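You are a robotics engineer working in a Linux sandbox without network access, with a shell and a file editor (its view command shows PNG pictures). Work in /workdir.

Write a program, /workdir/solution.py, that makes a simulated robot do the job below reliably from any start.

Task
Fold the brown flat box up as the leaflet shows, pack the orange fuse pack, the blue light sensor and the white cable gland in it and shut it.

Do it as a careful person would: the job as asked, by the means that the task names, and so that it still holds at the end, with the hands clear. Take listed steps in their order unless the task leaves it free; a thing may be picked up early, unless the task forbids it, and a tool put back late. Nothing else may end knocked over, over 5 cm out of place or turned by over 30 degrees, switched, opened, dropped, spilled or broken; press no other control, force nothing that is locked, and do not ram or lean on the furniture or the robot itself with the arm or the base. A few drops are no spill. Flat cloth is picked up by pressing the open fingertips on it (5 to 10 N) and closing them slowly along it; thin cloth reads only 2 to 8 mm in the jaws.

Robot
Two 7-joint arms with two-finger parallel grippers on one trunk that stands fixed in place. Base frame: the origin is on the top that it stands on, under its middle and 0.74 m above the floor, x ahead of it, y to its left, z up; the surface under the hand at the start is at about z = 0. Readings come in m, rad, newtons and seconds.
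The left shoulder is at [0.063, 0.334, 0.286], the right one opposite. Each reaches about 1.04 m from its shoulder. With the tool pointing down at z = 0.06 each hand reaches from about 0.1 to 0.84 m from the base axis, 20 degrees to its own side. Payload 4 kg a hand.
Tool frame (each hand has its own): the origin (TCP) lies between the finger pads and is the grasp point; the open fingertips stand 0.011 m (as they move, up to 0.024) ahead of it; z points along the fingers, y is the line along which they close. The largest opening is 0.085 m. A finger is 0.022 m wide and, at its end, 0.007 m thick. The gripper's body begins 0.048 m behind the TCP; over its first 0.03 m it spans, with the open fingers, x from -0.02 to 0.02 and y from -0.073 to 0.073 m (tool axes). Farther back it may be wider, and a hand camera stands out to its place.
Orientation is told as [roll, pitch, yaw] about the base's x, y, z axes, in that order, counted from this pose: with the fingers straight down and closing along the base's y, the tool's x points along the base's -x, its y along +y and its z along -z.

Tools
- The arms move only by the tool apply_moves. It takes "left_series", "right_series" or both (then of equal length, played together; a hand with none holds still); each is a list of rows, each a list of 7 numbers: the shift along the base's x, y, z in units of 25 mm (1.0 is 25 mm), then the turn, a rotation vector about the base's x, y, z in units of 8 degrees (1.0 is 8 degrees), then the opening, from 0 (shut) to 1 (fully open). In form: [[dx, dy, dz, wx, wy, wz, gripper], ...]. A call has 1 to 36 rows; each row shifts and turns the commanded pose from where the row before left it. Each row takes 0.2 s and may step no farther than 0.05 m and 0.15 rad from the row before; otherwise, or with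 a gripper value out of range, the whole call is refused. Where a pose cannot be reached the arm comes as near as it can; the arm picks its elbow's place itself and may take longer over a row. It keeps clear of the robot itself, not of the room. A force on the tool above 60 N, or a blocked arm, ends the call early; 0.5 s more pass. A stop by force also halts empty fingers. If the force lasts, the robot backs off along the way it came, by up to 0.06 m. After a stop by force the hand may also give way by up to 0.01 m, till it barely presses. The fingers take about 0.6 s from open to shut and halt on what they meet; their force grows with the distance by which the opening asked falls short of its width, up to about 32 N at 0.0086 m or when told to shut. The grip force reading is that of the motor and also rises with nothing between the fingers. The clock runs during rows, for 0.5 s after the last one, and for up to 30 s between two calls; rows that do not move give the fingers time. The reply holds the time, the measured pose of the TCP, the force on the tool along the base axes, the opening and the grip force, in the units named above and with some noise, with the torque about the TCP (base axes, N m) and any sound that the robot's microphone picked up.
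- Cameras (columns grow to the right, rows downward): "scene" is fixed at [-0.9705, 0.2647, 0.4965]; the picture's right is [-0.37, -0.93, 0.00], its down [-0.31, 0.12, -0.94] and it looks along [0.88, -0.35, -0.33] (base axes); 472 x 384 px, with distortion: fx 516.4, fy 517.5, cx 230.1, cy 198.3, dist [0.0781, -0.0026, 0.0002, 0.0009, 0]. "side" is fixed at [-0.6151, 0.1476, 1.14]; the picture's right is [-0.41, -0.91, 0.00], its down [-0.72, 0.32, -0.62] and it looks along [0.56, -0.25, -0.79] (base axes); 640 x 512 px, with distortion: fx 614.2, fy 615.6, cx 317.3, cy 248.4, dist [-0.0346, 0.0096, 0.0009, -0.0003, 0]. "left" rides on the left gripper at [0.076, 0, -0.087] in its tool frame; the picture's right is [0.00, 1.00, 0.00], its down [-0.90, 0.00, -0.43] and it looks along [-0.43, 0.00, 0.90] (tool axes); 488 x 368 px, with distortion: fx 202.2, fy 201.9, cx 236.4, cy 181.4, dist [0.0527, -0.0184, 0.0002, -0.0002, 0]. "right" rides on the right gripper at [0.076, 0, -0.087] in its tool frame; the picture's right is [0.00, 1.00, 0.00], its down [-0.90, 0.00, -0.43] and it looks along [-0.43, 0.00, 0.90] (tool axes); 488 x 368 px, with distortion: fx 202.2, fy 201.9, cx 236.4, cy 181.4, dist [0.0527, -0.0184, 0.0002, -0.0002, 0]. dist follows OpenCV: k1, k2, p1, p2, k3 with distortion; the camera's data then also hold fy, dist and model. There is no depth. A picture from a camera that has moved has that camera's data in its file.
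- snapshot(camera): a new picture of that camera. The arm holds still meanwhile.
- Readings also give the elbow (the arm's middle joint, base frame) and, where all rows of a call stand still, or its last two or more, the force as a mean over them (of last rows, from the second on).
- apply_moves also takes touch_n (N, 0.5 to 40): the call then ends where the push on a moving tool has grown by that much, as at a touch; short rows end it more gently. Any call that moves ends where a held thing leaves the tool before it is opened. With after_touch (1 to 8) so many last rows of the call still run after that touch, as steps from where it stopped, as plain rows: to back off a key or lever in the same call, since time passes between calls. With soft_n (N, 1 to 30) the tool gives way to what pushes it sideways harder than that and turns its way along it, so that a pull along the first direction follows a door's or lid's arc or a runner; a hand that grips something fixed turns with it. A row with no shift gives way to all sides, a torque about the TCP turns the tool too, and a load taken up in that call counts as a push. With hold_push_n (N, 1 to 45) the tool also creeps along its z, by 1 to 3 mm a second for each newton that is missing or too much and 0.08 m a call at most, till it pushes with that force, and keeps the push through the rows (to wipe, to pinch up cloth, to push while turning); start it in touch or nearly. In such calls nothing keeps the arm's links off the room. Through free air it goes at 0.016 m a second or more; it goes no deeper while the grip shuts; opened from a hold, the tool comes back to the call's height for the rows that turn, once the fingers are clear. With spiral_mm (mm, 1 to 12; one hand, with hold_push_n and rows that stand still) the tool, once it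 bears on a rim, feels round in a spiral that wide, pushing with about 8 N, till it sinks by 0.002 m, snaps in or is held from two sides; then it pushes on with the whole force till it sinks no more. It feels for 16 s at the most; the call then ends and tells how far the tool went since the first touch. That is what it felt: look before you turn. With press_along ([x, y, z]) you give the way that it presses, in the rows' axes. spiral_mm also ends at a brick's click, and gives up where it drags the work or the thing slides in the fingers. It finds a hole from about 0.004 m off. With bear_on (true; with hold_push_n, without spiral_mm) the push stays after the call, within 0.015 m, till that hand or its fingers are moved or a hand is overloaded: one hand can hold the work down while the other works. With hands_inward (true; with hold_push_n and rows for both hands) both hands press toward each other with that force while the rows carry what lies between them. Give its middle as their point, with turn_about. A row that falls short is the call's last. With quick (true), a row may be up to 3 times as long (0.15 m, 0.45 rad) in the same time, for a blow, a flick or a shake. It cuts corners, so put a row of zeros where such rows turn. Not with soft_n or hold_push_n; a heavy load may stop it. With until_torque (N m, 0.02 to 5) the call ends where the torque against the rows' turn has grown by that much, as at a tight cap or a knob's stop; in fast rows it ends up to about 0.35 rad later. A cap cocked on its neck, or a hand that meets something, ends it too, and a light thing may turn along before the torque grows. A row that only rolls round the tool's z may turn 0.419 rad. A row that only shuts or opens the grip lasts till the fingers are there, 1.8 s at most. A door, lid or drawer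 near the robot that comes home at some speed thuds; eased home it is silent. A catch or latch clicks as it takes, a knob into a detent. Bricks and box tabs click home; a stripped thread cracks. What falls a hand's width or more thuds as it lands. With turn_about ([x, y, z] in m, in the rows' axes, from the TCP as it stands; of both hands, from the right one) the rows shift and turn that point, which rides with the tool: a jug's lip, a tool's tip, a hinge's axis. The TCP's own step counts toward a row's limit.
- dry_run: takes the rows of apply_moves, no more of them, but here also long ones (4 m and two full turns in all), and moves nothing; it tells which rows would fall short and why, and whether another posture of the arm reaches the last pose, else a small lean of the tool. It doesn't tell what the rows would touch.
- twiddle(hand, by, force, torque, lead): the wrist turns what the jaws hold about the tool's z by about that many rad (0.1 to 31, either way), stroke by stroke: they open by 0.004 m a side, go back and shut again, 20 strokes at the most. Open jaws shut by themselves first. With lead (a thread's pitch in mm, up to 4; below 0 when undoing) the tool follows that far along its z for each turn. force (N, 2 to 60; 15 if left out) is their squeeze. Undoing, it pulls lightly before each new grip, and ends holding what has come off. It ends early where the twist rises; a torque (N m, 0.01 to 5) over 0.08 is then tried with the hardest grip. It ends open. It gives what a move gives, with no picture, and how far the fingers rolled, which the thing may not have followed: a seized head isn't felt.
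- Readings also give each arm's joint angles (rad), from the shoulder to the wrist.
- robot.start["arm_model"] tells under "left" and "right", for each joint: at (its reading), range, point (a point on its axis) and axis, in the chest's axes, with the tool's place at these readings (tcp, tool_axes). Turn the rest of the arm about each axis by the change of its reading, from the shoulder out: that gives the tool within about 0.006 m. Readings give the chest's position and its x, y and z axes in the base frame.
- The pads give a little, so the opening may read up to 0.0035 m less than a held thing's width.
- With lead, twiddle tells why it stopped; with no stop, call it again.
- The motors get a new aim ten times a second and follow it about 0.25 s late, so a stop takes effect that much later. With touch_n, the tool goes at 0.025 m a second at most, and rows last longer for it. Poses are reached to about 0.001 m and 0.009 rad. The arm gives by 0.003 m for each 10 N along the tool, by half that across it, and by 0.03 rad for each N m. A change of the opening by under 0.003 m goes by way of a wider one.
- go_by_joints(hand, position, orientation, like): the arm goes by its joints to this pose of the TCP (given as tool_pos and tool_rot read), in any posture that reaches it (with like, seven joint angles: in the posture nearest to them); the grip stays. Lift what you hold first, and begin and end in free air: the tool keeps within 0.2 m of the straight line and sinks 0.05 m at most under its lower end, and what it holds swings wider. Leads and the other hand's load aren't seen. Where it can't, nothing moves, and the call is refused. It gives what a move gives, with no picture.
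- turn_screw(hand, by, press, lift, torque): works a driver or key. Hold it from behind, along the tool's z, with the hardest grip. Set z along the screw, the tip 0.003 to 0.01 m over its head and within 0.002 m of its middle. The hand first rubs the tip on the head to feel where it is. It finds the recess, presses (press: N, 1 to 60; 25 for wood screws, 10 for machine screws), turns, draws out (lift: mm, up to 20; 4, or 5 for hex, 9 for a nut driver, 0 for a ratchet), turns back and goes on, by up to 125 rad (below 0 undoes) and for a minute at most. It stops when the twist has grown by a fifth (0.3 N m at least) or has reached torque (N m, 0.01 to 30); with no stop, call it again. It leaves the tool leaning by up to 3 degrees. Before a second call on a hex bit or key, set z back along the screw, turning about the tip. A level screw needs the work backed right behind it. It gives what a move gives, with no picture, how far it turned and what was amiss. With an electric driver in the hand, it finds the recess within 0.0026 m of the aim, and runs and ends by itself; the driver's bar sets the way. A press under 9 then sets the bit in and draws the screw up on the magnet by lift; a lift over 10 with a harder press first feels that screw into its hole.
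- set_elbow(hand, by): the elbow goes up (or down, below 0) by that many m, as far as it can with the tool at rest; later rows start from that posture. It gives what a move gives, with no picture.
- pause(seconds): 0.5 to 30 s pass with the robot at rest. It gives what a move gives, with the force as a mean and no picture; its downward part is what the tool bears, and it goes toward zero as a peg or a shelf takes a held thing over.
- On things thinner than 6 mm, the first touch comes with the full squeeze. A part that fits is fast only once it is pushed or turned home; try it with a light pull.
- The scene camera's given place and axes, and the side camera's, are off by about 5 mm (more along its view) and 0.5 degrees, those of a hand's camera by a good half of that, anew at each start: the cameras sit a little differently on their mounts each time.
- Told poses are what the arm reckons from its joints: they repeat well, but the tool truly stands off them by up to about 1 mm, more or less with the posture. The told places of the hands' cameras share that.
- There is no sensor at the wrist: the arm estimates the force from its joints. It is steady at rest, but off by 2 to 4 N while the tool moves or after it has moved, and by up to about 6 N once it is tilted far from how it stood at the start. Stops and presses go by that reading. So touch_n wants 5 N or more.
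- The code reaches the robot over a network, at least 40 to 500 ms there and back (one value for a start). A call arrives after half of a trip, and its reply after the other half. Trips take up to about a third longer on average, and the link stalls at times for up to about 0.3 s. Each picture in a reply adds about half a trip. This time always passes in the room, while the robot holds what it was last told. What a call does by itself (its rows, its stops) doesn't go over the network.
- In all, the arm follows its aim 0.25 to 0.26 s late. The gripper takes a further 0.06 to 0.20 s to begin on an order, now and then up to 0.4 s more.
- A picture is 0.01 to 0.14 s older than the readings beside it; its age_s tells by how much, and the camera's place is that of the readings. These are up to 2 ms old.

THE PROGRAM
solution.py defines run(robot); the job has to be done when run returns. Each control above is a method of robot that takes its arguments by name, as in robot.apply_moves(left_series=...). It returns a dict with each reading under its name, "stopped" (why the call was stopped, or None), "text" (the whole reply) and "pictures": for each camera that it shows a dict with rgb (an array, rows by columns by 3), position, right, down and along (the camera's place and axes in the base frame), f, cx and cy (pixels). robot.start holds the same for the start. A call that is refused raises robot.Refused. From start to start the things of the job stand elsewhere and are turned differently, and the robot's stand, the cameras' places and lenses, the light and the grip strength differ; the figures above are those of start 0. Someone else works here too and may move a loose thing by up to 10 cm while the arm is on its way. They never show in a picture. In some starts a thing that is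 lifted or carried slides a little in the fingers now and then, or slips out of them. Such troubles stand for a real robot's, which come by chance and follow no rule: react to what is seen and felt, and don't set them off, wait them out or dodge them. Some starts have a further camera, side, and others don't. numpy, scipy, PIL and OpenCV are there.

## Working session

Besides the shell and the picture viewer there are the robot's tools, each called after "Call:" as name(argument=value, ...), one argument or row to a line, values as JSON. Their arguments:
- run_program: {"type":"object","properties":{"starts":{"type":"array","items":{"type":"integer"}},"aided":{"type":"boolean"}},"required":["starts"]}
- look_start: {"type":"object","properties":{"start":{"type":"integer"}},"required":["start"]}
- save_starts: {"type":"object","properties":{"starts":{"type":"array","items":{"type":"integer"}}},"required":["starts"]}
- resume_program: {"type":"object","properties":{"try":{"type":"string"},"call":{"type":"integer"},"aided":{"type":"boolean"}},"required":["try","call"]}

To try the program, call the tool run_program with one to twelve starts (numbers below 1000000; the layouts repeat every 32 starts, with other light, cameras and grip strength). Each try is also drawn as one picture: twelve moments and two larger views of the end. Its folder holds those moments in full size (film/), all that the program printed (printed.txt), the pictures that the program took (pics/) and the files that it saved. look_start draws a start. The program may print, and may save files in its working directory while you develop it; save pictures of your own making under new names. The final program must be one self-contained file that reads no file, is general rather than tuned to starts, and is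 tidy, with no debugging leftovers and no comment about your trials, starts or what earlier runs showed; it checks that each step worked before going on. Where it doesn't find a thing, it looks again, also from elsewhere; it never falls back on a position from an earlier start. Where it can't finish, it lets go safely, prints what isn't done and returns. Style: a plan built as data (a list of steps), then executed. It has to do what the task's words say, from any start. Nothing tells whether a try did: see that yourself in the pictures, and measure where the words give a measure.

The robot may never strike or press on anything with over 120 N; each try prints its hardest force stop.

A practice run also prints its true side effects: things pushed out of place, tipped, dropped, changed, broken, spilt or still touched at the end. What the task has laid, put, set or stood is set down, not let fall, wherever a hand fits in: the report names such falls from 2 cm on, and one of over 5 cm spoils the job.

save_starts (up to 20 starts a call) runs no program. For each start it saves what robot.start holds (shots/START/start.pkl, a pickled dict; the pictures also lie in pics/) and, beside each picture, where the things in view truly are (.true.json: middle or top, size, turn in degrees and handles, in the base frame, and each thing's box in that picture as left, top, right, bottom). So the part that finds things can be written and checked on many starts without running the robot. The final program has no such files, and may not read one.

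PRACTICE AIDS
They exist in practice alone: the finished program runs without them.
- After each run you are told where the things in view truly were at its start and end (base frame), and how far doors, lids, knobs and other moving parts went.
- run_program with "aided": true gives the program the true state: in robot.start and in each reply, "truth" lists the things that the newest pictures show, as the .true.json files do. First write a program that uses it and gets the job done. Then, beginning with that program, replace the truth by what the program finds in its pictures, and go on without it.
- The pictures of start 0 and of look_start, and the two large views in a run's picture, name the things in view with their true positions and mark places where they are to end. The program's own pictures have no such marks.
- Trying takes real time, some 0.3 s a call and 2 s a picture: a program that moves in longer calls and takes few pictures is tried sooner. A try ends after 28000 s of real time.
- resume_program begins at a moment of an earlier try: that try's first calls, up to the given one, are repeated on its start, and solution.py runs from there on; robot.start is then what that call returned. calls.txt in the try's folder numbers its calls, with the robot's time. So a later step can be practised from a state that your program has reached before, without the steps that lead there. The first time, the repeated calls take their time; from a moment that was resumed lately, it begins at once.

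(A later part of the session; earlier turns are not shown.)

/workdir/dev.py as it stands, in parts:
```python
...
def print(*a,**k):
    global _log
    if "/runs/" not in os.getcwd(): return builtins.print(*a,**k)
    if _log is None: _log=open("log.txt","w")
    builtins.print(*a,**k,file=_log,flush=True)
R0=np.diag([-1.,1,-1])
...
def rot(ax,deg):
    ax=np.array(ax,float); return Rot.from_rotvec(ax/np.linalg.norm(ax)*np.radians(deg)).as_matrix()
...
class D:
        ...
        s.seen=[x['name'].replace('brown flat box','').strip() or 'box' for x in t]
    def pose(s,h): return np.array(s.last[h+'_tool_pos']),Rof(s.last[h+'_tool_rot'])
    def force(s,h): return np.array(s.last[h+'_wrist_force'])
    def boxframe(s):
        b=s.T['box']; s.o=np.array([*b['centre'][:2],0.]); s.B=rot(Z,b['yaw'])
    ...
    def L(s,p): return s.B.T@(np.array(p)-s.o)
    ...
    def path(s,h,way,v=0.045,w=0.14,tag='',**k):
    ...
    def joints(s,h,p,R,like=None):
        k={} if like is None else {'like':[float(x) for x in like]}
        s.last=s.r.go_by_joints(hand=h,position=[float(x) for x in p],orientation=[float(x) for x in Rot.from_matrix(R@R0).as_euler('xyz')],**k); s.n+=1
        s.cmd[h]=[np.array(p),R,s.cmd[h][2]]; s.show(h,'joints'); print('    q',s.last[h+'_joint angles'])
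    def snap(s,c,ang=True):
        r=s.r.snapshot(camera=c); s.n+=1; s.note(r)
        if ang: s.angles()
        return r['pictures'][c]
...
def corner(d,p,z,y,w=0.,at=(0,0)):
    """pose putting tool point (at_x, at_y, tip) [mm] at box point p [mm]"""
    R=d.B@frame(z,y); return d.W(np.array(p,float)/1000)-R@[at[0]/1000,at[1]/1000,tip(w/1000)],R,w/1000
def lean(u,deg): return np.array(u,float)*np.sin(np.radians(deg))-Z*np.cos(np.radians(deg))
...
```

```bash
cd /workdir; ./lastlog | cut -c1-150; ./sheet 3 1.1
```

```text
runs/008_start31
#1 t3.8  l p [-0.0234 -0.0209  0.0349] err [-0.4  1.  -0. ] F [0.5 1.2 0.1] w 0.0 33.1
#2 t5.0  l p [-0.0232 -0.021   0.0279] err [-0.2  1.   8. ] F [ 4.7 -4.4 20.5] w 0.0 31.8
#3 t9.1  r p [-0.1319  0.0095  0.0318] err [-0.1 -0.5  0.2] F [-0.8 -0.7 -1.1] w 0.0495 0.0
     box [-0.  1.  2.] 171.0 0 {Lside: 0.0, front wall: 0.0, Lbe: 0.0, wall top: -0.0, Lfe: 0.0, back wall: 0.0, inner wall: -0.0, Rside: 0.0, Rfe: 0.
#5 t10.3 low r p [-0.1319  0.0102  0.0248] err [-0.1  0.2  0.2] F [-1.1 -0.3 -1.2] w 0.0495 0.1
       ang 0.0 [-0.  1.  2.] 171.0 holder [ 4.1 -3.7 19.3]
#6 t11.3 r50 r p [-0.1246  0.01    0.0257] err [-0.8  0.   1.1] F [-2.   0.5  0.8] w 0.0501 0.8
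       ang 0.0 [-0.  1.  2.] 171.0 holder [ 4.2 -3.5 19.4]
#7 t12.2 r47 r p [-0.1217  0.0099  0.0263] err [-0.9 -0.1  1.7] F [-2.3  0.3  3.2] w 0.0501 1.1
       ang -0.0 [-1.  1.  2.] 171.0 holder [ 4.3 -3.5 19.3]
#8 t13.0 r44 r p [-0.1193  0.0097  0.0264] err [-1.4 -0.3  1.8] F [-2.4 -0.1  3.4] w 0.0501 1.6
       ang -0.0 [-1.  1.  2.] 171.0 holder [ 4.6 -3.4 19.1]
#9 t14.8 h3 r p [-0.1184  0.0104  0.0285] err [0.2 0.4 0.4] F [ 0.1 -1.3  1.6] w 0.0495 0.0
       ang -0.0 [-1.  1.  2.] 171.0 holder [ 4.5 -3.2 18.9]
#10 t16.0 h5 r p [-0.1207  0.0096  0.0318] err [-0.4 -0.4 -0.4] F [-1.7  0.1  0.2] w 0.0495 0.1
       ang 0.0 [-1.  1.  2.] 171.0 holder [ 4.6 -3.3 19.2]
#11 t18.2 h8 r p [-0.1229  0.0102  0.0372] err [ 0.3  0.2 -0.2] F [-1.5  0.5 -0.4] w 0.0495 0.0
       ang 0.0 [-1.  1.  2.] 171.0 holder [ 4.3 -4.  18.9]
#12 t19.4 h11 r p [-0.1246  0.01    0.0422] err [0.9 0.  0.1] F [-2.7 -0.8 -0.7] w 0.0495 0.1
       ang 0.0 [-1.  1.  2.] 171.0 holder [ 4.4 -4.  19.2]
#13 t20.4 h13 r p [-0.1245  0.0095  0.0453] err [ 0.1 -0.5  0.5] F [-1.4 -0.4 -0.9] w 0.0495 0.1
       ang 0.0 [-1.  1.  2.] 171.0 holder [ 4.2 -3.7 18.7]
#14 t21.7 h14 r p [-0.1211  0.0097  0.0469] err [-0.2 -0.3  0.7] F [-2.1 -0.2 -1.4] w 0.0495 0.0
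       ang 0.0 [-1.  1.  2.] 171.0 holder [ 3.9 -4.1 18.6]
#17 t23.4 th35 r p [-0.1228  0.0094  0.0543] err [ 0.1 -0.6  0. ] F [-2.2 -0.1 -1.8] w 0.0495 0.1
       ang 0.0 [-1.  1.  2.] 171.0 holder [ 3.8 -3.9 19.1]
#18 t24.9   back r p [-0.1255  0.0097  0.049 ] err [ 0.5 -0.3  0.6] F [-1.8 -0.5 -1.1] w 0.0495 0.0
       ang 0.0 [-1.  1.  2.] 171.0 holder [ 3.9 -4.1 18.9]
#19 t26.3 th50 r p [-0.1158  0.0101  0.0619] err [0.7 0.1 0. ] F [-0.4  0.  -0.7] w 0.0495 0.1
       ang 0.0 [-1.  1.  2.] 171.0 holder [ 3.8 -4.5 18.7]
#20 t27.7   back r p [-0.1258  0.01    0.0485] err [0.2 0.  0.1] F [-1.2 -0.1  0.4] w 0.0495 0.0
       ang 0.0 [-1.  1.  2.] 171.0 holder [ 3.8 -4.4 18.7]
#21 t29.1 th70 r p [-0.1049  0.0096  0.0688] err [ 0.4 -0.4 -0.1] F [-1.6  0.3 -1.1] w 0.0495 0.0
       ang 0.0 [-1.  1.  2.] 171.0 holder [ 4.1 -4.3 18.8]
#22 t30.5   back r p [-0.1247  0.0103  0.0485] err [1.3 0.3 0.1] F [-1.   0.4  0.1] w 0.0495 0.0
       ang 0.0 [-1.  1.  2.] 171.0 holder [ 4.1 -4.1 18.7]
#23 t32.1 th90 r p [-0.0914  0.0098  0.0721] err [ 1.  -0.2  0.4] F [-2.5  0.2 -0.5] w 0.0495 0.0
       ang 0.0 [-1.  1.  2.] 171.0 holder [ 4.1 -4.  18.6]
#24 t34.1   back r p [-0.1244  0.0094  0.0516] err [ 0.2 -0.6  0.2] F [-1.3  0.4 -0.4] w 0.0495 0.0
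       ang 0.0 [-1.  1.  2.] 171.0 holder [ 3.9 -4.  18.1]
#25 t35.8 th105 r p [-0.0818  0.0096  0.0715] err [ 0.7 -0.4  0.7] F [-2.8  0.1 -0.3] w 0.0495 0.0
       ang 0.0 [-1.  1.  2.] 171.0 holder [ 3.9 -4.1 18.3]
#26 t37.8   back r p [-0.118   0.0099  0.0597] err [ 0.8 -0.1  0.2] F [-1.1 -1.2 -1.4] w 0.0495 0.0
       ang 0.0 [-1.  1.  2.] 171.0 holder [ 3.5 -3.9 18. ]
#27 t39.4 th120 r p [-0.0726  0.0098  0.0676] err [ 0.6 -0.2  0.2] F [-3.2 -0.9 -0.9] w 0.0495 0.0
       ang 0.0 [-1.  1.  2.] 171.0 holder [ 3.  -3.8 17.5]
#28 t41.4   back r p [-0.1104  0.0101  0.0663] err [0.8 0.1 0.4] F [-1.   0.6 -0.4] w 0.0495 0.0
       ang 0.0 [-1.  1.  2.] 171.0 holder [ 2.9 -3.9 18.3]
#29 t43.0 th135 r p [-0.0636  0.0097  0.0617] err [ 1.5 -0.3  0. ] F [-1.4  0.1 -0.8] w 0.0495 0.0
       ang 0.0 [-1.  1.  2.] 171.0 holder [ 2.6 -3.7 17.8]
#30 t45.0   back r p [-0.1019  0.0099  0.0706] err [ 0.3 -0.1  0.6] F [-0.3 -0.5  0.1] w 0.0495 0.1
       ang 0.0 [-1.  1.  2.] 171.0 holder [ 3.  -3.5 17.7]
/workdir/runs/008_start31 5
```

```bash
cd /workdir; cat > solution.py <<'E'
import sys; sys.path.insert(0,'/workdir')
from dev import *
def run(robot):
    d=D(robot); d.boxframe()
    zl=(-0.6,0.5,-1);yl=(0,1,0.5)
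    C=lambda *a,**k: corner(d,*a,**k)
    d.path('left',[C((-20,0,100),zl,(-1,0,0)),C((-20,0,15),zl,(-1,0,0))])
    d.path('left',[C((-20,0,-3),zl,(-1,0,0))],v=0.005)
    ang=lambda: d.T['left side']['now']
    def P(r,h,al=0): return C((-96.5-r,0,h),lean(X,al),(0,1,0),0,(-11,0))
    def A(r,th,al=0): t=np.radians(th); return P(r*np.cos(t),r*np.sin(t),al)
    def st(tag,*way,v=0.005):
        d.path('right',list(way),v=v,w=0.08,tag=tag); print('       ang',ang(),np.round(d.L(d.T['box']['centre'])*1000),d.T['box']['yaw'],'holder',np.round(d.B.T@d.force('left'),1))
    d.path('right',[P(58,60),P(58,8)]); d.snap('right')
    st('low',P(58,-0.3))
    for r in (48,44,40): st(f'r{r}',P(r,-0.3))
    for th in (4,8,12,16,20,25,30,40): st(f'th{th}',A(40,th),v=0.002)
    d.snap('right',0); d.snap('side',0)
    st('rel',A(58,40))
E
```

```text
(no output)
```

Call:
run_program(
  starts=[31],
  aided=true,
)

```text
start 31: the program ran to its end; ended at 38 s after 20 calls; force stops 0; side effects: kit box is still touched; picture: runs/009_start31/film.png
truly, at the start (base frame, m): brown flat box middle [0.274, -0.14, 0.002], turned 171.0 degrees; orange fuse pack middle [0.137, 0.072, 0.009], turned 93.0 degrees; brown flat box inside top [0.274, -0.142, 0.003], turned 171.0 degrees; blue light sensor middle [0.258, 0.113, 0.009], turned 137.0 degrees; white cable gland middle [0.068, 0.075, 0.01], turned 66.0 degrees; brown flat box left back ear middle [0.379, -0.264, 0.002], turned to 0.0 degrees (shut 90.0, open 0.0); brown flat box left side middle [0.395, -0.158, 0.002], turned to 0.0 degrees (shut 90.0, open 0.0); brown flat box left lid wing middle [0.353, -0.367, 0.002], turned to 0.0 degrees (shut 90.0, open 0.0); brown flat box left front ear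 middle [0.411, -0.052, 0.002], turned to -0.0 degrees (shut 90.0, open 0.0); brown flat box inner wall middle [0.299, 0.023, 0.002], turned to -0.0 degrees (shut 90.0, open 0.0); brown flat box wall top middle [0.295, -0.005, 0.002], turned to -0.0 degrees (shut 90.0, open 0.0); brown flat box back wall middle [0.258, -0.246, 0.002], turned to -0.0 degrees (shut 90.0, open 0.0); brown flat box front wall middle [0.29, -0.034, 0.002], turned to -0.0 degrees (shut 90.0, open 0.0); brown flat box lid middle [0.243, -0.347, 0.002], turned to 0.0 degrees (shut 90.0, open 0.0); brown flat box lid flap middle [0.228, -0.443, 0.002], turned to 0.0 degrees (shut 90.0, open 0.0); brown flat box right front ear middle [0.17, -0.015, 0.002], turned to -0.0 degrees (shut 90.0, open 0.0)
truly, at the end (base frame, m): brown flat box middle [0.275, -0.141, 0.002], turned 171.0 degrees; orange fuse pack middle [0.137, 0.072, 0.009], turned 93.0 degrees; brown flat box inside top [0.275, -0.143, 0.003], turned 171.0 degrees; blue light sensor middle [0.258, 0.113, 0.009], turned 137.0 degrees; white cable gland middle [0.068, 0.075, 0.01], turned 66.0 degrees; brown flat box front wall middle [0.291, -0.035, 0.002], turned to 0.0 degrees (shut 90.0, open 0.0); brown flat box left side middle [0.396, -0.16, 0.002], turned to 0.0 degrees (shut 90.0, open 0.0); brown flat box back wall middle [0.259, -0.247, 0.002], turned to 0.0 degrees (shut 90.0, open 0.0); brown flat box wall top middle [0.295, -0.007, 0.002], turned to -0.0 degrees (shut 90.0, open 0.0); brown flat box right side middle [0.154, -0.123, 0.002], turned to 0.0 degrees (shut 90.0, open 0.0); brown flat box left front ear middle [0.412, -0.053, 0.002], turned to 0.0 degrees (shut 90.0, open 0.0); brown flat box inner wall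 middle [0.3, 0.021, 0.002], turned to -0.0 degrees (shut 90.0, open 0.0); brown flat box left back ear middle [0.379, -0.265, 0.002], turned to 0.0 degrees (shut 90.0, open 0.0); brown flat box right front ear middle [0.17, -0.017, 0.002], turned to -0.0 degrees (shut 90.0, open 0.0); brown flat box right back ear middle [0.138, -0.228, 0.002], turned to 0.0 degrees (shut 90.0, open 0.0); brown flat box lid middle [0.243, -0.348, 0.002], turned to -0.0 degrees (shut 90.0, open 0.0)
truly, parts that move: brown flat box left back ear turns from 90 (shut) to 0 (open) degrees: 0 at the start, 0 to 0 on the way, 0 at the end; brown flat box left side turns from 90 (shut) to 0 (open) degrees: 0 at the start, 0 to 0 on the way, 0 at the end; brown flat box left lid wing turns from 90 (shut) to 0 (open) degrees: 0 at the start, 0 to 0 on the way, 0 at the end; brown flat box left front ear turns from 90 (shut) to 0 (open) degrees: -0 at the start, -0 to -0 on the way, 0 at the end; brown flat box inner wall turns from 90 (shut) to 0 (open) degrees: -0 at the start, -0 to -0 on the way, -0 at the end; brown flat box wall top turns from 90 (shut) to 0 (open) degrees: -0 at the start, -0 to -0 on the way, -0 at the end; brown flat box back wall turns from 90 (shut) to 0 (open) degrees: -0 at the start, -0 to -0 on the way, 0 at the end; brown flat box front wall turns from 90 (shut) to 0 (open) degrees: -0 at the start, -0 to -0 on the way, 0 at the end
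```

```bash
cd /workdir; ./lastlog | cut -c1-150; ./sheet 3 1.1
```

```text
runs/009_start31
#1 t4.1  l p [-0.0088 -0.0093  0.0342] err [-0.2  0.3  0.1] F [0.6 0.7 2.7] w 0.0 34.1
#2 t5.5  l p [-0.0092 -0.0089  0.0266] err [-0.7  0.7 10.5] F [ 3.6 -4.9 21.9] w 0.0 33.6
   !! None [right hand out of reach, approached as far as the arm can: row 12 (row 12: joint 6, 7 at its end (1 is at the shoulder); short by 0.008 m 
#3 t8.7  r p [-0.1905  0.043   0.1643] err [0. 0. 0.] F [-0.3 -0.2 -0.6] w 0.0384 0.1
     box [-1.  1.  2.] 171.0 0 {front wall: 0.0, Lside: 0.0, back wall: 0.0, wall top: -0.0, Rside: 0.0, Lfe: 0.0, inner wall: -0.0, Lbe: 0.0, Rfe: 0.
   !! None [right hand out of reach, approached as far as the arm can: row 1 (row 1: joint 6, 7 at its end (1 is at the shoulder); short by 0.004 m an
#5 t10.2 low r p [-0.189   0.0424  0.163 ] err [0. 0. 0.] F [-0.5  0.  -1.4] w 0.0 30.4
       ang 0.0 [-1.  1.  2.] 171.0 holder [ 3.8 -4.5 21.4]
   !! None [right hand out of reach, approached as far as the arm can: row 1 (row 1: joint 6, 7 at its end (1 is at the shoulder); short by 0.003 m an
#6 t11.0 r48 r p [-0.187   0.0421  0.1621] err [0. 0. 0.] F [-0.7  0.1 -0.7] w 0.0 30.5
       ang 0.0 [-1.  1.  2.] 171.0 holder [ 3.8 -4.3 21.4]
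   !! None [right hand out of reach, approached as far as the arm can: row 1 (row 1: joint 6, 7 at its end (1 is at the shoulder); short by 0.003 m an
#7 t11.8 r44 r p [-0.1856  0.0412  0.1605] err [0. 0. 0.] F [ 0.2  0.2 -1. ] w 0.0 29.9
       ang 0.0 [-1.  1.  2.] 171.0 holder [ 3.8 -4.1 21.3]
   !! None [right hand out of reach, approached as far as the arm can: row 1 (row 1: joint 6, 7 at its end (1 is at the shoulder); short by 0.003 m an
#8 t12.6 r40 r p [-0.1843  0.0402  0.1595] err [0. 0. 0.] F [ 0.1  0.1 -1.7] w 0.0 30.4
       ang 0.0 [-1.  1.  2.] 171.0 holder [ 3.8 -3.7 21.1]
#10 t28.2 th4 r p [-0.0874  0.0113  0.0915] err [60.  11.3 64.5] F [-0.  -0.4  0.3] w 0.0 30.0
       ang 0.0 [-1.  1.  2.] 171.0 holder [ 3.9 -4.7 20.8]
#11 t29.2 th8 r p [-0.0875  0.011   0.0943] err [59.6 11.  64.5] F [ 0.2 -0.2 -0.6] w 0.0 30.4
       ang 0.0 [-1.  1.  2.] 171.0 holder [ 3.9 -4.8 21. ]
#12 t30.3 th12 r p [-0.0873  0.0115  0.0974] err [59.4 11.5 64.8] F [-0.1  0.7 -0.7] w 0.0 29.9
       ang 0.0 [-1.  1.  2.] 171.0 holder [ 3.8 -4.7 20.9]
#13 t31.3 th16 r p [-0.0865  0.011   0.1002] err [59.5 11.  64.9] F [-0.   0.1 -0.3] w 0.0 29.7
       ang 0.0 [-1.  1.  2.] 171.0 holder [ 3.7 -4.5 21.2]
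#14 t32.3 th20 r p [-0.0863  0.0108  0.1027] err [58.8 10.8 64.8] F [-0.2 -0.3 -0.4] w 0.0 30.1
       ang 0.0 [-1.  1.  2.] 171.0 holder [ 3.7 -4.5 20.9]
#15 t33.5 th25 r p [-0.0837  0.011   0.1059] err [60.1 11.  64.8] F [-0.3 -0.7 -0.2] w 0.0 30.3
       ang 0.0 [-1.  1.  2.] 171.0 holder [ 4.  -4.7 20.5]
#16 t34.5 th30 r p [-0.083   0.0109  0.109 ] err [59.1 10.9 64.8] F [-0.4 -1.  -0.4] w 0.0 29.9
       ang 0.0 [-1.  1.  2.] 171.0 holder [ 3.6 -4.7 20.3]
#17 t35.9 th40 r p [-0.079   0.0111  0.1145] err [59.1 11.1 64.6] F [-0.2 -0.6 -0.1] w 0.0 30.7
       ang 0.0 [-1.  1.  2.] 171.0 holder [ 3.7 -4.5 20.5]
   !! None [right hand out of reach, approached as far as the arm can: row 4 (row 4: joint 6, 7 at its end (1 is at the shoulder); short by 0.005 m an
#20 t37.7 rel r p [-0.0888  0.0107  0.1239] err [0. 0. 0.] F [ 0.5 -1.  -0.8] w 0.0 30.5
       ang 0.0 [-1.  1.  2.] 171.0 holder [ 3.8 -4.8 20.2]
/workdir/runs/009_start31 3
```

```bash
cd /workdir; python3 - <<'E'
from dev import *
for s in (0,5,17):
  d=pickle.load(open(f'shots/{s}/start.pkl','rb'))
  for h in ('left','right'):
    m=d['arm_model'][h]; P=np.array(m['point']+[m['tcp']]); A=np.array(m['axis']); A/=np.linalg.norm(A,axis=1)[:,None]; Rt=np.array(m['tool_axes']).T
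    for i in range(6,-1,-1):
        R=Rot.from_rotvec(-A[i]*m['at'][i]).as_matrix()
        P[i+1:]=(P[i+1:]-P[i])@R.T+P[i]; A[i+1:]=A[i+1:]@R.T; Rt=R@Rt
    if s==0: print(h,'\n',np.c_[P[:7]-P[0]*[1,1,0],A],Rt)
    print(s,h,P[0],P[7]-P[0]*[1,1,0],np.array(m['range'])[:,1])
E
```

```text
left 
 [[ 0.      0.     -0.1283  0.      0.     -1.    ]
 [ 0.      0.0054 -0.     -0.      1.      0.    ]
 [-0.      0.0117  0.2105  0.     -0.      1.    ]
 [ 0.      0.0054  0.4208 -0.0001  1.      0.    ]
 [ 0.     -0.001   0.6292  0.     -0.      1.    ]
 [ 0.     -0.0012  0.7352  0.      1.      0.    ]
 [ 0.0001 -0.0013  0.9027  0.     -0.      1.    ]] [[-1. -0.  0.]
 [ 0. -1. -0.]
 [ 0. -0.  1.]]
0 left [ 0.06    0.33   -0.1283] [ 0.0001 -0.0013  1.0447] [3.0543 2.1991 3.0543 2.5307 3.0543 2.042  3.0543]
right 
 [[ 0.      0.     -0.1283  0.      0.      1.    ]
 [-0.     -0.0054  0.      0.      1.      0.    ]
 [-0.     -0.0118  0.2104  0.      0.     -1.    ]
 [-0.     -0.0054  0.4208  0.0001  1.     -0.    ]
 [-0.      0.0011  0.6293 -0.0001 -0.0001 -1.    ]
 [ 0.      0.0012  0.7352  0.0001  1.     -0.0001]
 [ 0.0001  0.0014  0.9026 -0.0001  0.     -1.    ]] [[-1.     -0.0002  0.0001]
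 [ 0.0002 -1.     -0.    ]
 [ 0.0001 -0.      1.    ]]
0 right [ 0.06   -0.33   -0.1283] [0.0001 0.0014 1.0447] [3.0543 2.1991 3.0543 2.5307 3.0543 2.042  3.0543]
5 left [ 0.06    0.33   -0.1283] [ 0.     -0.0014  1.0446] [3.0543 2.1991 3.0543 2.5307 3.0543 2.042  3.0543]
5 right [ 0.06   -0.33   -0.1283] [-0.      0.0014  1.0446] [3.0543 2.1991 3.0543 2.5307 3.0543 2.042  3.0543]
17 left [ 0.06    0.33   -0.1283] [-0.0001 -0.0014  1.0446] [3.0543 2.1991 3.0543 2.5307 3.0543 2.042  3.0543]
17 right [ 0.06   -0.33   -0.1283] [-0.      0.0013  1.0446] [3.0543 2.1991 3.0543 2.5307 3.0543 2.042  3.0543]
```

```bash
cd /workdir; cat > kin.py <<'E'
import numpy as np
UP,FORE,HAND=0.4208,0.3144,0.3095
SH={'left':np.array([0.06,0.33,0.2858]),'right':np.array([0.06,-0.33,0.2858])}
SG={'left':np.array([-1,1,1,1,1,1,1.]),'right':np.array([1,1,-1,1,-1,1,-1.])}
LO=np.array([-3.054,-2.199,-3.054,0.035,-3.054,-2.042,-3.054]);HI=np.array([3.054,2.199,3.054,2.5307,3.054,2.042,3.054])
FL=np.diag([-1.,-1,1])
def Rz(a):
    c,s=np.cos(a),np.sin(a);R=np.zeros(np.shape(a)+(3,3));R[...,0,0]=c;R[...,1,1]=c;R[...,0,1]=-s;R[...,1,0]=s;R[...,2,2]=1;return R
def Ry(a):
    c,s=np.cos(a),np.sin(a);R=np.zeros(np.shape(a)+(3,3));R[...,0,0]=c;R[...,2,2]=c;R[...,0,2]=s;R[...,2,0]=-s;R[...,1,1]=1;return R
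def wrap(a): return (a+np.pi)%(2*np.pi)-np.pi
def fk(h,q):
    t=np.asarray(q)*SG[h]
    A=Rz(t[...,0])@Ry(t[...,1]);B=A@Rz(t[...,2])@Ry(t[...,3]);C=B@Rz(t[...,4])@Ry(t[...,5])@Rz(t[...,6])@FL
    E=SH[h]+UP*A[...,2];W=E+FORE*B[...,2]
    return E,W,W+HAND*C[...,2],C
def ik(h,p,R,psi,s2=1,s6=1):
    """psi: 0 = elbow up. broadcasts"""
    W=p-HAND*R[...,2]-SH[h];d=np.linalg.norm(W,axis=-1,keepdims=True);n=W/d
    dc=np.clip(d,0.11,UP+FORE-1e-6)
    a=(UP**2-FORE**2+dc**2)/(2*dc);r=np.sqrt(np.maximum(UP**2-a*a,0))
    v=np.array([0,0,1.])-n*n[...,2:];v/=np.linalg.norm(v,axis=-1,keepdims=True)+1e-12;w=np.cross(n,v)
    psi=np.asarray(psi)[...,None]
    u=(a*n+r*(np.cos(psi)*v+np.sin(psi)*w))/UP;f=(dc*n-UP*u)/FORE
    t2=s2*np.arccos(np.clip(u[...,2],-1,1));t1=np.arctan2(s2*u[...,1],s2*u[...,0])
    A=Rz(t1)@Ry(t2);fl=np.einsum('...ji,...j->...i',A,f)
    t3=np.arctan2(fl[...,1],fl[...,0]);t4=np.arccos(np.clip(fl[...,2],-1,1))
    L=np.swapaxes(A@Rz(t3)@Ry(t4),-1,-2)@R@FL
    t6=s6*np.arccos(np.clip(L[...,2,2],-1,1));t5=np.arctan2(s6*L[...,1,2],s6*L[...,0,2]);t7=np.arctan2(s6*L[...,2,1],-s6*L[...,2,0])
    return np.stack([t1,t2,t3,t4,t5,t6,t7],-1)*SG[h]
def margin(q): return np.minimum(q-LO,HI-q).min(-1)
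def best(h,way,cur=None):
    p=np.array([w[0] for w in way]);R=np.array([w[1] for w in way]);out=[]
    for s2 in(1,-1):
      for s6 in(1,-1):
        for psi in np.radians(np.arange(-70,71,10)):
            q=np.unwrap(ik(h,p,R,psi,s2,s6),axis=0)
            m=margin(q).min()
            out.append((min(m,0.4)-0.15*abs(psi)-(0 if cur is None else 0.02*np.abs(q[0]-cur).sum()),m,np.degrees(psi),q[0]))
    return max(out,key=lambda o:o[0])
if __name__=='__main__':
    import pickle
    d=pickle.load(open('shots/3/start.pkl','rb'))
    for h in SH:
        q=np.array(d[h+'_joint angles']);E,W,p,R=fk(h,q);print(p,d[h+'_tool_pos'],E,d[h+'_elbow'],R.round(3))
        for s2 in(1,-1):
          for s6 in (1,-1):
            qq=ik(h,p,R,0.2,s2,s6);print(qq.round(2),np.abs(fk(h,qq)[2]-p).max(),np.abs(fk(h,qq)[3]-R).max())
E
python3 kin.py
cat >> dev.py <<'E'
import kin
def enter(d,h,way,up=0.1):
    """go by joints to above the first pose of way in the posture that suits the whole way"""
    p,R,g=way[0]; first=(p+Z*up,R,g)
    sc,m,psi,q=kin.best(h,[first]+list(way),np.array(d.last[h+'_joint angles']))
    print('   enter',h,'margin',round(m,2),'psi',psi,np.round(q,2))
    d.joints(h,first[0],R,q)
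E
cat > solution.py <<'E'
import sys; sys.path.insert(0,'/workdir')
from dev import *
def run(robot):
    d=D(robot); d.boxframe()
    zl=(-0.6,0.5,-1);yl=(0,1,0.5)
    C=lambda *a,**k: corner(d,*a,**k)
    d.path('left',[C((-20,0,100),zl,(-1,0,0)),C((-20,0,15),zl,(-1,0,0))])
    d.path('left',[C((-20,0,-3),zl,(-1,0,0))],v=0.005)
    ang=lambda: d.T['left side']['now']
    def P(r,h,al=0): return C((-96.5-r,0,h),lean(X,al),(0,-1,0),0,(11,0))
    def A(r,th,al=0): t=np.radians(th); return P(r*np.cos(t),r*np.sin(t),al)
    def st(tag,*way,v=0.005):
        d.path('right',list(way),v=v,w=0.08,tag=tag); print('       ang',ang(),np.round(d.L(d.T['box']['centre'])*1000),d.T['box']['yaw'],'holder',np.round(d.B.T@d.force('left'),1))
    enter(d,'right',[P(58,8),P(40,20)])
    d.path('right',[P(58,60),P(58,8)]); d.snap('right')
    st('low',P(58,-0.3))
    for r in (48,44,40): st(f'r{r}',P(r,-0.3))
    for th in (4,8,12,16,20,25,30,40): st(f'th{th}',A(40,th),v=0.002)
    d.snap('right',0); d.snap('side',0)
    st('rel',A(58,40))
E
```

```text
[ 0.37548287 -0.05509484  0.24475338] [0.3724, -0.0542, 0.2456] [0.20593953 0.19017621 0.65488482] [0.209, 0.1951, 0.6552] [[-1.    -0.002  0.001]
 [-0.002  1.    -0.001]
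 [-0.001 -0.001 -1.   ]]
[ 1.11  0.52  0.36  1.4  -0.19  1.25  2.41] 3.722508412629111e-13 2.220446049250313e-16
[ 1.11  0.52  0.36  1.4   2.96 -1.25 -0.73] 3.7229941352023843e-13 3.3306690738754696e-16
[-2.03 -0.52 -2.78  1.4  -0.19  1.25  2.41] 3.723479857775658e-13 1.1102230246251565e-16
[-2.03 -0.52 -2.78  1.4   2.96 -1.25 -0.73] 3.7239655803489313e-13 2.220446049250313e-16
[ 0.41910436 -0.59334098  0.25575735] [0.4231, -0.5938, 0.2536] [ 0.20429794 -0.39151912  0.67626913] [0.2039, -0.3968, 0.675] [[-1.     0.001  0.002]
 [ 0.001  1.    -0.001]
 [-0.002 -0.001 -1.   ]]
[-0.95  0.4  -0.45  1.57  0.18  1.22 -2.68] 4.75175454539567e-13 2.220446049250313e-16
[-0.95  0.4  -0.45  1.57 -2.96 -1.22  0.46] 4.750644322371045e-13 3.3306690738754696e-16
[ 2.19 -0.4   2.69  1.57  0.18  1.22 -2.68] 4.750644322371045e-13 2.7300210703185e-16
[ 2.19 -0.4   2.69  1.57 -2.96 -1.22  0.46] 4.750644322371045e-13 1.7932703932910243e-16
```

Call:
run_program(
  starts=[31],
  aided=true,
)

```text
start 31: the program ran to its end; ended at 24 s after 20 calls; force stops 0; side effects: kit box is still touched; picture: runs/010_start31/film.png
truly, at the start (base frame, m): brown flat box middle [0.274, -0.14, 0.002], turned 171.0 degrees; orange fuse pack middle [0.137, 0.072, 0.009], turned 93.0 degrees; brown flat box inside top [0.274, -0.142, 0.003], turned 171.0 degrees; blue light sensor middle [0.258, 0.113, 0.009], turned 137.0 degrees; white cable gland middle [0.068, 0.075, 0.01], turned 66.0 degrees; brown flat box left back ear middle [0.379, -0.264, 0.002], turned to 0.0 degrees (shut 90.0, open 0.0); brown flat box left side middle [0.395, -0.158, 0.002], turned to 0.0 degrees (shut 90.0, open 0.0); brown flat box left lid wing middle [0.353, -0.367, 0.002],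 turned to 0.0 degrees (shut 90.0, open 0.0); brown flat box left front ear middle [0.411, -0.052, 0.002], turned to -0.0 degrees (shut 90.0, open 0.0); brown flat box inner wall middle [0.299, 0.023, 0.002], turned to -0.0 degrees (shut 90.0, open 0.0); brown flat box wall top middle [0.295, -0.005, 0.002], turned to -0.0 degrees (shut 90.0, open 0.0); brown flat box back wall middle [0.258, -0.246, 0.002], turned to -0.0 degrees (shut 90.0, open 0.0); brown flat box front wall middle [0.29, -0.034, 0.002], turned to -0.0 degrees (shut 90.0, open 0.0); brown flat box lid middle [0.243, -0.347, 0.002], turned to 0.0 degrees (shut 90.0, open 0.0); brown flat box lid flap middle [0.228, -0.443, 0.002], turned to 0.0 degrees (shut 90.0, open 0.0); brown flat box right front ear middle [0.17, -0.015, 0.002], turned to -0.0 degrees (shut 90.0, open 0.0)
truly, at the end (base frame, m): brown flat box middle [0.271, -0.141, 0.002], turned 172.0 degrees; orange fuse pack middle [0.137, 0.072, 0.009], turned 93.0 degrees; brown flat box inside top [0.271, -0.143, 0.003], turned 172.0 degrees; blue light sensor middle [0.258, 0.113, 0.009], turned 137.0 degrees; white cable gland middle [0.068, 0.075, 0.01], turned 66.0 degrees; brown flat box left side middle [0.392, -0.159, 0.007], turned to 12.4 degrees (shut 90.0, open 0.0); brown flat box front wall middle [0.287, -0.035, 0.002], turned to 0.0 degrees (shut 90.0, open 0.0); brown flat box back wall middle [0.256, -0.248, 0.002], turned to 0.0 degrees (shut 90.0, open 0.0); brown flat box left back ear middle [0.376, -0.264, 0.007], turned to 0.0 degrees (shut 90.0, open 0.0); brown flat box left front ear middle [0.407, -0.052, 0.007], turned to 0.0 degrees (shut 90.0, open 0.0); brown flat box wall top middle [0.291, -0.007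, 0.002], turned to -0.0 degrees (shut 90.0, open 0.0); brown flat box right side middle [0.15, -0.124, 0.002], turned to 0.1 degrees (shut 90.0, open 0.0); brown flat box inner wall middle [0.295, 0.021, 0.002], turned to -0.0 degrees (shut 90.0, open 0.0); brown flat box right front ear middle [0.166, -0.018, 0.002], turned to 0.0 degrees (shut 90.0, open 0.0); brown flat box right back ear middle [0.135, -0.23, 0.002], turned to 0.2 degrees (shut 90.0, open 0.0); brown flat box lid middle [0.241, -0.349, 0.002], turned to -0.0 degrees (shut 90.0, open 0.0)
truly, parts that move: brown flat box left back ear turns from 90 (shut) to 0 (open) degrees: 0 at the start, 0 to 0 on the way, 0 at the end; brown flat box left side turns from 90 (shut) to 0 (open) degrees: 0 at the start, 0 to 34.6 on the way, 12.4 at the end; brown flat box left lid wing turns from 90 (shut) to 0 (open) degrees: 0 at the start, 0 to 0 on the way, 0 at the end; brown flat box left front ear turns from 90 (shut) to 0 (open) degrees: -0 at the start, -0 to -0 on the way, 0 at the end; brown flat box inner wall turns from 90 (shut) to 0 (open) degrees: -0 at the start, -0 to -0 on the way, -0 at the end; brown flat box wall top turns from 90 (shut) to 0 (open) degrees: -0 at the start, -0 to -0 on the way, -0 at the end; brown flat box back wall turns from 90 (shut) to 0 (open) degrees: -0 at the start, -0 to -0 on the way, 0 at the end; brown flat box front wall turns from 90 (shut) to 0 (open) degrees: -0 at the start, -0 to -0 on the way, 0 at the end
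```

```bash
cd /workdir; ./lastlog | cut -c1-150; ./sheet 3 1.1
```

```text
runs/010_start31
#1 t4.1  l p [-0.0086 -0.0098  0.0346] err [-0.  -0.2  0.5] F [0.4 1.1 2.5] w 0.0 34.1
#2 t5.5  l p [-0.0091 -0.0089  0.0265] err [-0.6  0.6 10.4] F [ 3.6 -5.2 22.2] w 0.0 33.6
   enter right margin 0.48 psi 0.0 [ 0.41  0.46  0.    1.89 -0.    0.79  2.57]
#3 t8.5 joints r p [-0.1654 -0.0003  0.1325] err [ 0.1 -0.3  0.3] F [-0.4  0.1 -0.1] w 0.0852 0.0
    q [0.372, 0.466, -0.051, 1.881, 0.033, 0.798, 2.55]
#4 t9.9  r p [-0.1657  0.0003  0.0321] err [-0.2  0.3 -0.1] F [-0.2 -0.6 -1.6] w 0.0 34.3
     box [-1.  1.  2.] 171.0 0 {Lside: 0.0, front wall: 0.0, Lbe: 0.0, Lfe: 0.0, back wall: 0.0, wall top: -0.0, Rside: 0.0, inner wall: -0.0, Rfe: 0.
#6 t11.1 low r p [-0.1655 -0.0002  0.0233] err [-0.  -0.2 -0.6] F [-0.6 -0.2  0.3] w 0.0 34.0
       ang 0.0 [-1.  1.  2.] 171.0 holder [ 3.8 -4.8 21.2]
#7 t12.3 r48 r p [-0.1592  0.0006  0.0244] err [-3.7  0.6  0.5] F [-4.8  1.5 -0.4] w 0.0 31.6
       ang 0.7 [-1.  1.  2.] 171.0 holder [ 3.8 -4.5 21.2]
#8 t13.1 r44 r p [-0.1583  0.0004  0.0251] err [-6.8  0.4  1.2] F [-10.3   1.9  -0.6] w 0.0 31.9
       ang 1.5 [-0.  1.  2.] 171.0 holder [ 4.8 -4.6 21. ]
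#9 t13.9 r40 r p [-0.1559  0.0002  0.0259] err [-8.4  0.2  2. ] F [-12.8   1.9  -0.7] w 0.0 31.6
       ang 1.7 [2. 1. 2.] 172.0 holder [ 6.3 -4.2 20.2]
#10 t14.9 th4 r p [-0.1555  0.0002  0.028 ] err [-8.1  0.2  1. ] F [-12.5   0.8  -1.7] w 0.0 31.7
       ang 4.3 [2. 1. 2.] 172.0 holder [ 6.4 -3.8 20.9]
#11 t15.9 th8 r p [-0.1551  0.0001  0.0314] err [-8.   0.1  1.6] F [-12.8   0.5  -1.5] w 0.0 32.1
       ang 8.1 [3. 1. 2.] 172.0 holder [ 6.5 -3.9 21.1]
#12 t17.0 th12 r p [-0.1548  0.0003  0.0343] err [-8.1  0.3  1.7] F [-11.8   0.1  -2.1] w 0.0 31.6
       ang 11.2 [3. 1. 2.] 172.0 holder [ 6.2 -4.2 21.1]
#13 t18.0 th16 r p [-0.1543  0.0004  0.0363] err [-8.3  0.4  1. ] F [-11.3   1.1  -2.1] w 0.0 32.2
       ang 13.8 [3. 1. 2.] 172.0 holder [ 6.2 -4.2 21.3]
#14 t19.0 th20 r p [-0.1535  0.0003  0.0393] err [-8.4  0.3  1.4] F [-12.1   0.3  -1.7] w 0.0 31.6
       ang 17.0 [3. 1. 2.] 172.0 holder [ 6.8 -4.7 21.3]
#15 t20.0 th25 r p [-0.1519  0.0003  0.0434] err [-8.2  0.3  2.3] F [-13.4   0.4  -0.6] w 0.0 31.8
       ang 21.9 [3. 1. 2.] 172.0 holder [ 6.8 -4.4 21. ]
#16 t21.1 th30 r p [-0.1507  0.0001  0.0466] err [-8.5  0.1  2.4] F [-12.6   1.2  -0.1] w 0.0 31.5
       ang 25.9 [3. 1. 2.] 172.0 holder [ 6.6 -4.5 20.9]
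#17 t22.5 th40 r p [-0.1468  0.0001  0.0532] err [-8.7  0.1  3.3] F [-14.3   2.6   2.5] w 0.0 32.2
       ang 34.5 [3. 1. 2.] 172.0 holder [ 6.5 -4.3 20.9]
#20 t24.2 rel r p [-0.1523 -0.0002  0.0613] err [-0.4 -0.2 -0.2] F [-1.6 -0.9 -2.3] w 0.0 33.7
       ang 12.4 [3. 1. 2.] 172.0 holder [ 6.5 -4.2 21.1]
/workdir/runs/010_start31 3
```

```bash
cd /workdir; cat > solution.py <<'E'
import sys; sys.path.insert(0,'/workdir')
from dev import *
def run(robot):
    d=D(robot); d.boxframe()
    C=lambda *a,**k: corner(d,*a,**k)
    def st(tag,*way,v=0.005):
        d.path('right',list(way),v=v,w=0.08,tag=tag); print('       box',np.round(d.L(d.T['box']['centre'])*1000),d.T['box']['yaw'],d.T['box']['tilt'])
    P=lambda x,y,z: C((x,y,z),-Z,(1,0,0))
    enter(d,'right',[P(40,-50,10),P(100,-50,10)],0.15)
    d.path('right',[P(40,-50,60),P(40,-50,10)]); 
    st('press',P(40,-50,1.5))
    st('x',P(70,-50,1.5)); st('x',P(70,-50,-1)); st('x',P(110,-50,-1),v=0.01)
    st('y',P(110,-10,-1),v=0.01); st('y',P(110,-10,-4)); st('y',P(110,30,-4),v=0.01)
    st('x',P(150,30,-4),v=0.01)
    st('turn',C((150,30,-4),-Z,(1,0.4,0)))
    st('up',P(150,30,50))
    d.snap('side')
E
```

```text
(no output)
```

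Call:
run_program(
  starts=[1],
  aided=true,
)

```text
start 1: the program ran to its end; ended at 23 s after 13 calls; force stops 1, the hardest at 60 N; side effects: none; picture: runs/011_start1/film.png
truly, at the start (base frame, m): brown flat box middle [0.217, -0.406, 0.002], turned 42.0 degrees; orange fuse pack middle [0.401, -0.614, 0.009], turned 144.0 degrees; brown flat box inside top [0.216, -0.404, 0.003], turned 42.0 degrees; blue light sensor middle [0.43, -0.51, 0.009], turned -157.0 degrees; white cable gland middle [0.586, -0.514, 0.01], turned -26.0 degrees; leaflet middle [0.585, -0.146, 0.133], turned -40.0 degrees; brown flat box right front ear middle [0.38, -0.404, 0.002], turned to -0.0 degrees (shut 90.0, open 0.0); brown flat box inner wall middle [0.327, -0.528, 0.002], turned to -0.0 degrees (shut 90.0, open 0.0); brown flat box wall top middle [0.308, -0.507, 0.002], turned to -0.0 degrees (shut 90.0, open 0.0); brown flat box front wall middle [0.289, -0.486, 0.002], turned to -0.0 degrees (shut 90.0, open 0.0); brown flat box right lid wing middle [0.159, -0.173, 0.002], turned to 0.0 degrees (shut 90.0, open 0.0); brown flat box right back ear middle [0.237, -0.245, 0.002], turned to 0.0 degrees (shut 90.0, open 0.0); brown flat box right side middle [0.308, -0.324, 0.002], turned to 0.0 degrees (shut 90.0, open 0.0); brown flat box left front ear middle [0.198, -0.567, 0.002], turned to -0.0 degrees (shut 90.0, open 0.0); brown flat box left side middle [0.126, -0.487, 0.002], turned to -0.0 degrees (shut 90.0, open 0.0); brown flat box back wall middle [0.146, -0.326, 0.002], turned to -0.0 degrees (shut 90.0, open 0.0)
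truly, at the end (base frame, m): brown flat box middle [0.234, -0.337, 0.002], turned 50.0 degrees; orange fuse pack middle [0.401, -0.614, 0.009], turned 144.0 degrees; brown flat box inside top [0.233, -0.336, 0.003], turned 50.0 degrees; blue light sensor middle [0.43, -0.51, 0.009], turned -157.0 degrees; white cable gland middle [0.586, -0.514, 0.01], turned -26.0 degrees; brown flat box right side middle [0.313, -0.243, 0.002], turned to 0.3 degrees (shut 90.0, open 0.0); brown flat box right front ear middle [0.395, -0.313, 0.002], turned to 0.0 degrees (shut 90.0, open 0.0); brown flat box front wall middle [0.316, -0.406, 0.002], turned to 0.1 degrees (shut 90.0, open 0.0); brown flat box right back ear middle [0.231, -0.175, 0.002], turned to 0.2 degrees (shut 90.0, open 0.0); brown flat box wall top middle [0.338, -0.425, 0.002], turned to 0.0 degrees (shut 90.0, open 0.0); brown flat box back wall middle [0.152, -0.267, 0.002], turned to 0.0 degrees (shut 90.0, open 0.0); brown flat box inner wall middle [0.36, -0.443, 0.002], turned to 0.0 degrees (shut 90.0, open 0.0); brown flat box left side middle [0.155, -0.43, 0.002], turned to 0.2 degrees (shut 90.0, open 0.0); brown flat box left front ear middle [0.237, -0.499, 0.002], turned to 0.1 degrees (shut 90.0, open 0.0); brown flat box right lid wing middle [0.144, -0.114, 0.002], turned to 0.2 degrees (shut 90.0, open 0.0); brown flat box left back ear middle [0.074, -0.361, 0.002], turned to 0.4 degrees (shut 90.0, open 0.0)
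truly, parts that move: brown flat box right front ear turns from 90 (shut) to 0 (open) degrees: -0 at the start, -0 to -0 on the way, 0 at the end; brown flat box inner wall turns from 90 (shut) to 0 (open) degrees: -0 at the start, -0 to -0 on the way, 0 at the end; brown flat box wall top turns from 90 (shut) to 0 (open) degrees: -0 at the start, -0 to -0 on the way, 0 at the end; brown flat box front wall turns from 90 (shut) to 0 (open) degrees: -0 at the start, -0 to 0.1 on the way, 0.1 at the end; brown flat box right lid wing turns from 90 (shut) to 0 (open) degrees: 0 at the start, 0 to 0.2 on the way, 0.2 at the end; brown flat box right back ear turns from 90 (shut) to 0 (open) degrees: 0 at the start, 0 to 0.2 on the way, 0.2 at the end; brown flat box right side turns from 90 (shut) to 0 (open) degrees: 0 at the start, 0 to 0.3 on the way, 0.3 at the end; brown flat box left front ear turns from 90 (shut) to 0 (open) degrees: -0 at the start, -0 to 0.1 on the way, 0.1 at the end
```

```bash
cd /workdir; ./lastlog | cut -c1-150; ./sheet 1 1.6
```

```text
runs/011_start1
   enter right margin 0.0 psi -29.999999999999996 [ 0.99  0.39  1.72  2.3  -0.48  0.96 -2.95]
#1 t3.1 joints r p [ 0.0394 -0.05    0.1843] err [-0.6 -0.   0.1] F [-0.8 -0.6  1.2] w 0.0853 0.0
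    q [1.058, 0.414, 1.866, 2.334, -0.48, 0.988, -2.864]
#2 t7.8  r p [ 0.0399 -0.051   0.0344] err [-0.1 -1.   0.2] F [-1.1 -0.2 -0.1] w 0.0 31.7
#3 t8.9 press r p [ 0.0408 -0.0517  0.0269] err [ 0.8 -1.7  1.2] F [-1.1 -0.1  4.6] w 0.0 29.9
       box [0. 0. 2.] 42.0 0
#4 t10.8 x r p [ 0.0697 -0.0492  0.0268] err [-0.3  0.8  1.1] F [-2.8 -0.1  6.2] w 0.0 29.7
       box [11. -0.  2.] 43.0 0
#5 t11.6 x r p [ 0.0698 -0.0491  0.0266] err [-0.2  0.9  3.4] F [-3.9  0.7 12.2] w 0.0 30.0
       box [11. -0.  2.] 43.0 0
#6 t12.9 x r p [ 0.1083 -0.0496  0.0264] err [-1.7  0.4  3.2] F [-7.  -0.2 12.2] w 0.0 29.8
       box [32. -3.  2.] 45.0 0
#7 t14.3 y r p [ 0.1109 -0.0128  0.0268] err [ 0.9 -2.8  3.6] F [-0.6 -3.1 12.1] w 0.0 30.1
       box [34. 17.  2.] 46.0 0
#8 t15.1 y r p [ 0.1108 -0.0123  0.0264] err [ 0.8 -2.3  6.2] F [-1.1 -2.4 24.7] w 0.0 29.9
       box [34. 17.  2.] 46.0 0
   !! None [right hand out of reach, approached as far as the arm can: row 2 (row 2: joint 4, 7 at its end (1 is at the shoulder); short by 0.008 m an
#9 t16.1 y r p [ 0.1109 -0.0066  0.0265] err [0. 0. 0.] F [-4.2 -6.6 22.3] w 0.0 30.0
       box [34. 20.  2.] 46.0 0
   !! stopped in row 2 (right hand): the force on the tool passed its limit at 60 N (the readings are from after the stop); the commanded pose is now 
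#10 t17.1 x r p [ 0.1134 -0.0023  0.027 ] err [0. 0. 0.] F [-1.  -1.   2.3] w 0.0 29.7
       box [36. 24.  2.] 46.0 0
   !! None [stops so far: 1, the hardest at 60 N]
#11 t19.7 turn r p [0.1455 0.025  0.0264] err [-4.5 -5.   6.2] F [-10.4  -6.8  31.2] w 0.0 29.7
       box [57. 38.  2.] 50.0 0
   !! None [stops so far: 1, the hardest at 60 N]
#12 t22.4 up r p [0.1499 0.029  0.0737] err [-0.1 -1.  -0.5] F [-0.8 -0.5 -1.6] w 0.0 31.9
       box [59. 40.  2.] 50.0 0
     box [59. 40.  2.] 50.0 0 {Rside: 0.3, Rfe: 0.0, front wall: 0.1, Rbe: 0.2, wall top: 0.0, back wall: 0.0, inner wall: 0.0, Lside: 0.2, Lfe: 0.1, 
/workdir/runs/011_start1 1
```

View /workdir/pics/s.png

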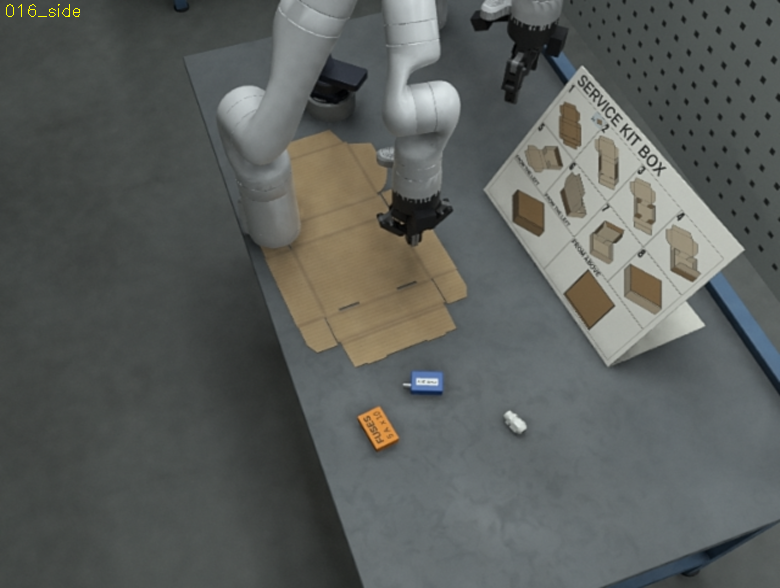

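```bash
cd /workdir; cat > solution.py <<'E'
import sys; sys.path.insert(0,'/workdir')
from dev import *
def camR(along,up):
    a=np.array(along,float);a/=np.linalg.norm(a)
    r=np.cross(a,up);r/=np.linalg.norm(r);d=np.cross(a,r)
    C=np.array([[0,1,0],[-0.9026,0,-0.4305],[-0.4305,0,0.9026]]).T
    return np.array([r,d,a]).T@C.T
def run(robot):
    d=D(robot); d.boxframe(); out=[]
    pr=np.array([0.42,-0.2,0.15])
    enter(d,'right',[(pr,R0,0.085)],0)
    R=camR(-Y,(0,0,1)); cam=pr+[0,0.33,0.07]
    enter(d,'left',[(cam-R@[0.076,0,-0.087],R,0.085)],0)
    for yaw in (0,-90):
        for g in (0.085,0.03,0):
            d.path('right',[(pr,rot(Z,yaw)@R0,g)]*4)
            out.append((d.snap('left',0),d.pose('right'),g))
    # the mast and the arm base
    R=camR((-1,-0.3,-0.1),(0,0,1)); cam=np.array([0.35,0.1,0.2])
    enter(d,'left',[(cam-R@[0.076,0,-0.087],R,0.085)],0)
    out.append((d.snap('left',0),None,None))
    pickle.dump(out,open('hand.pkl','wb'))
E
```

```text
(no output)
```

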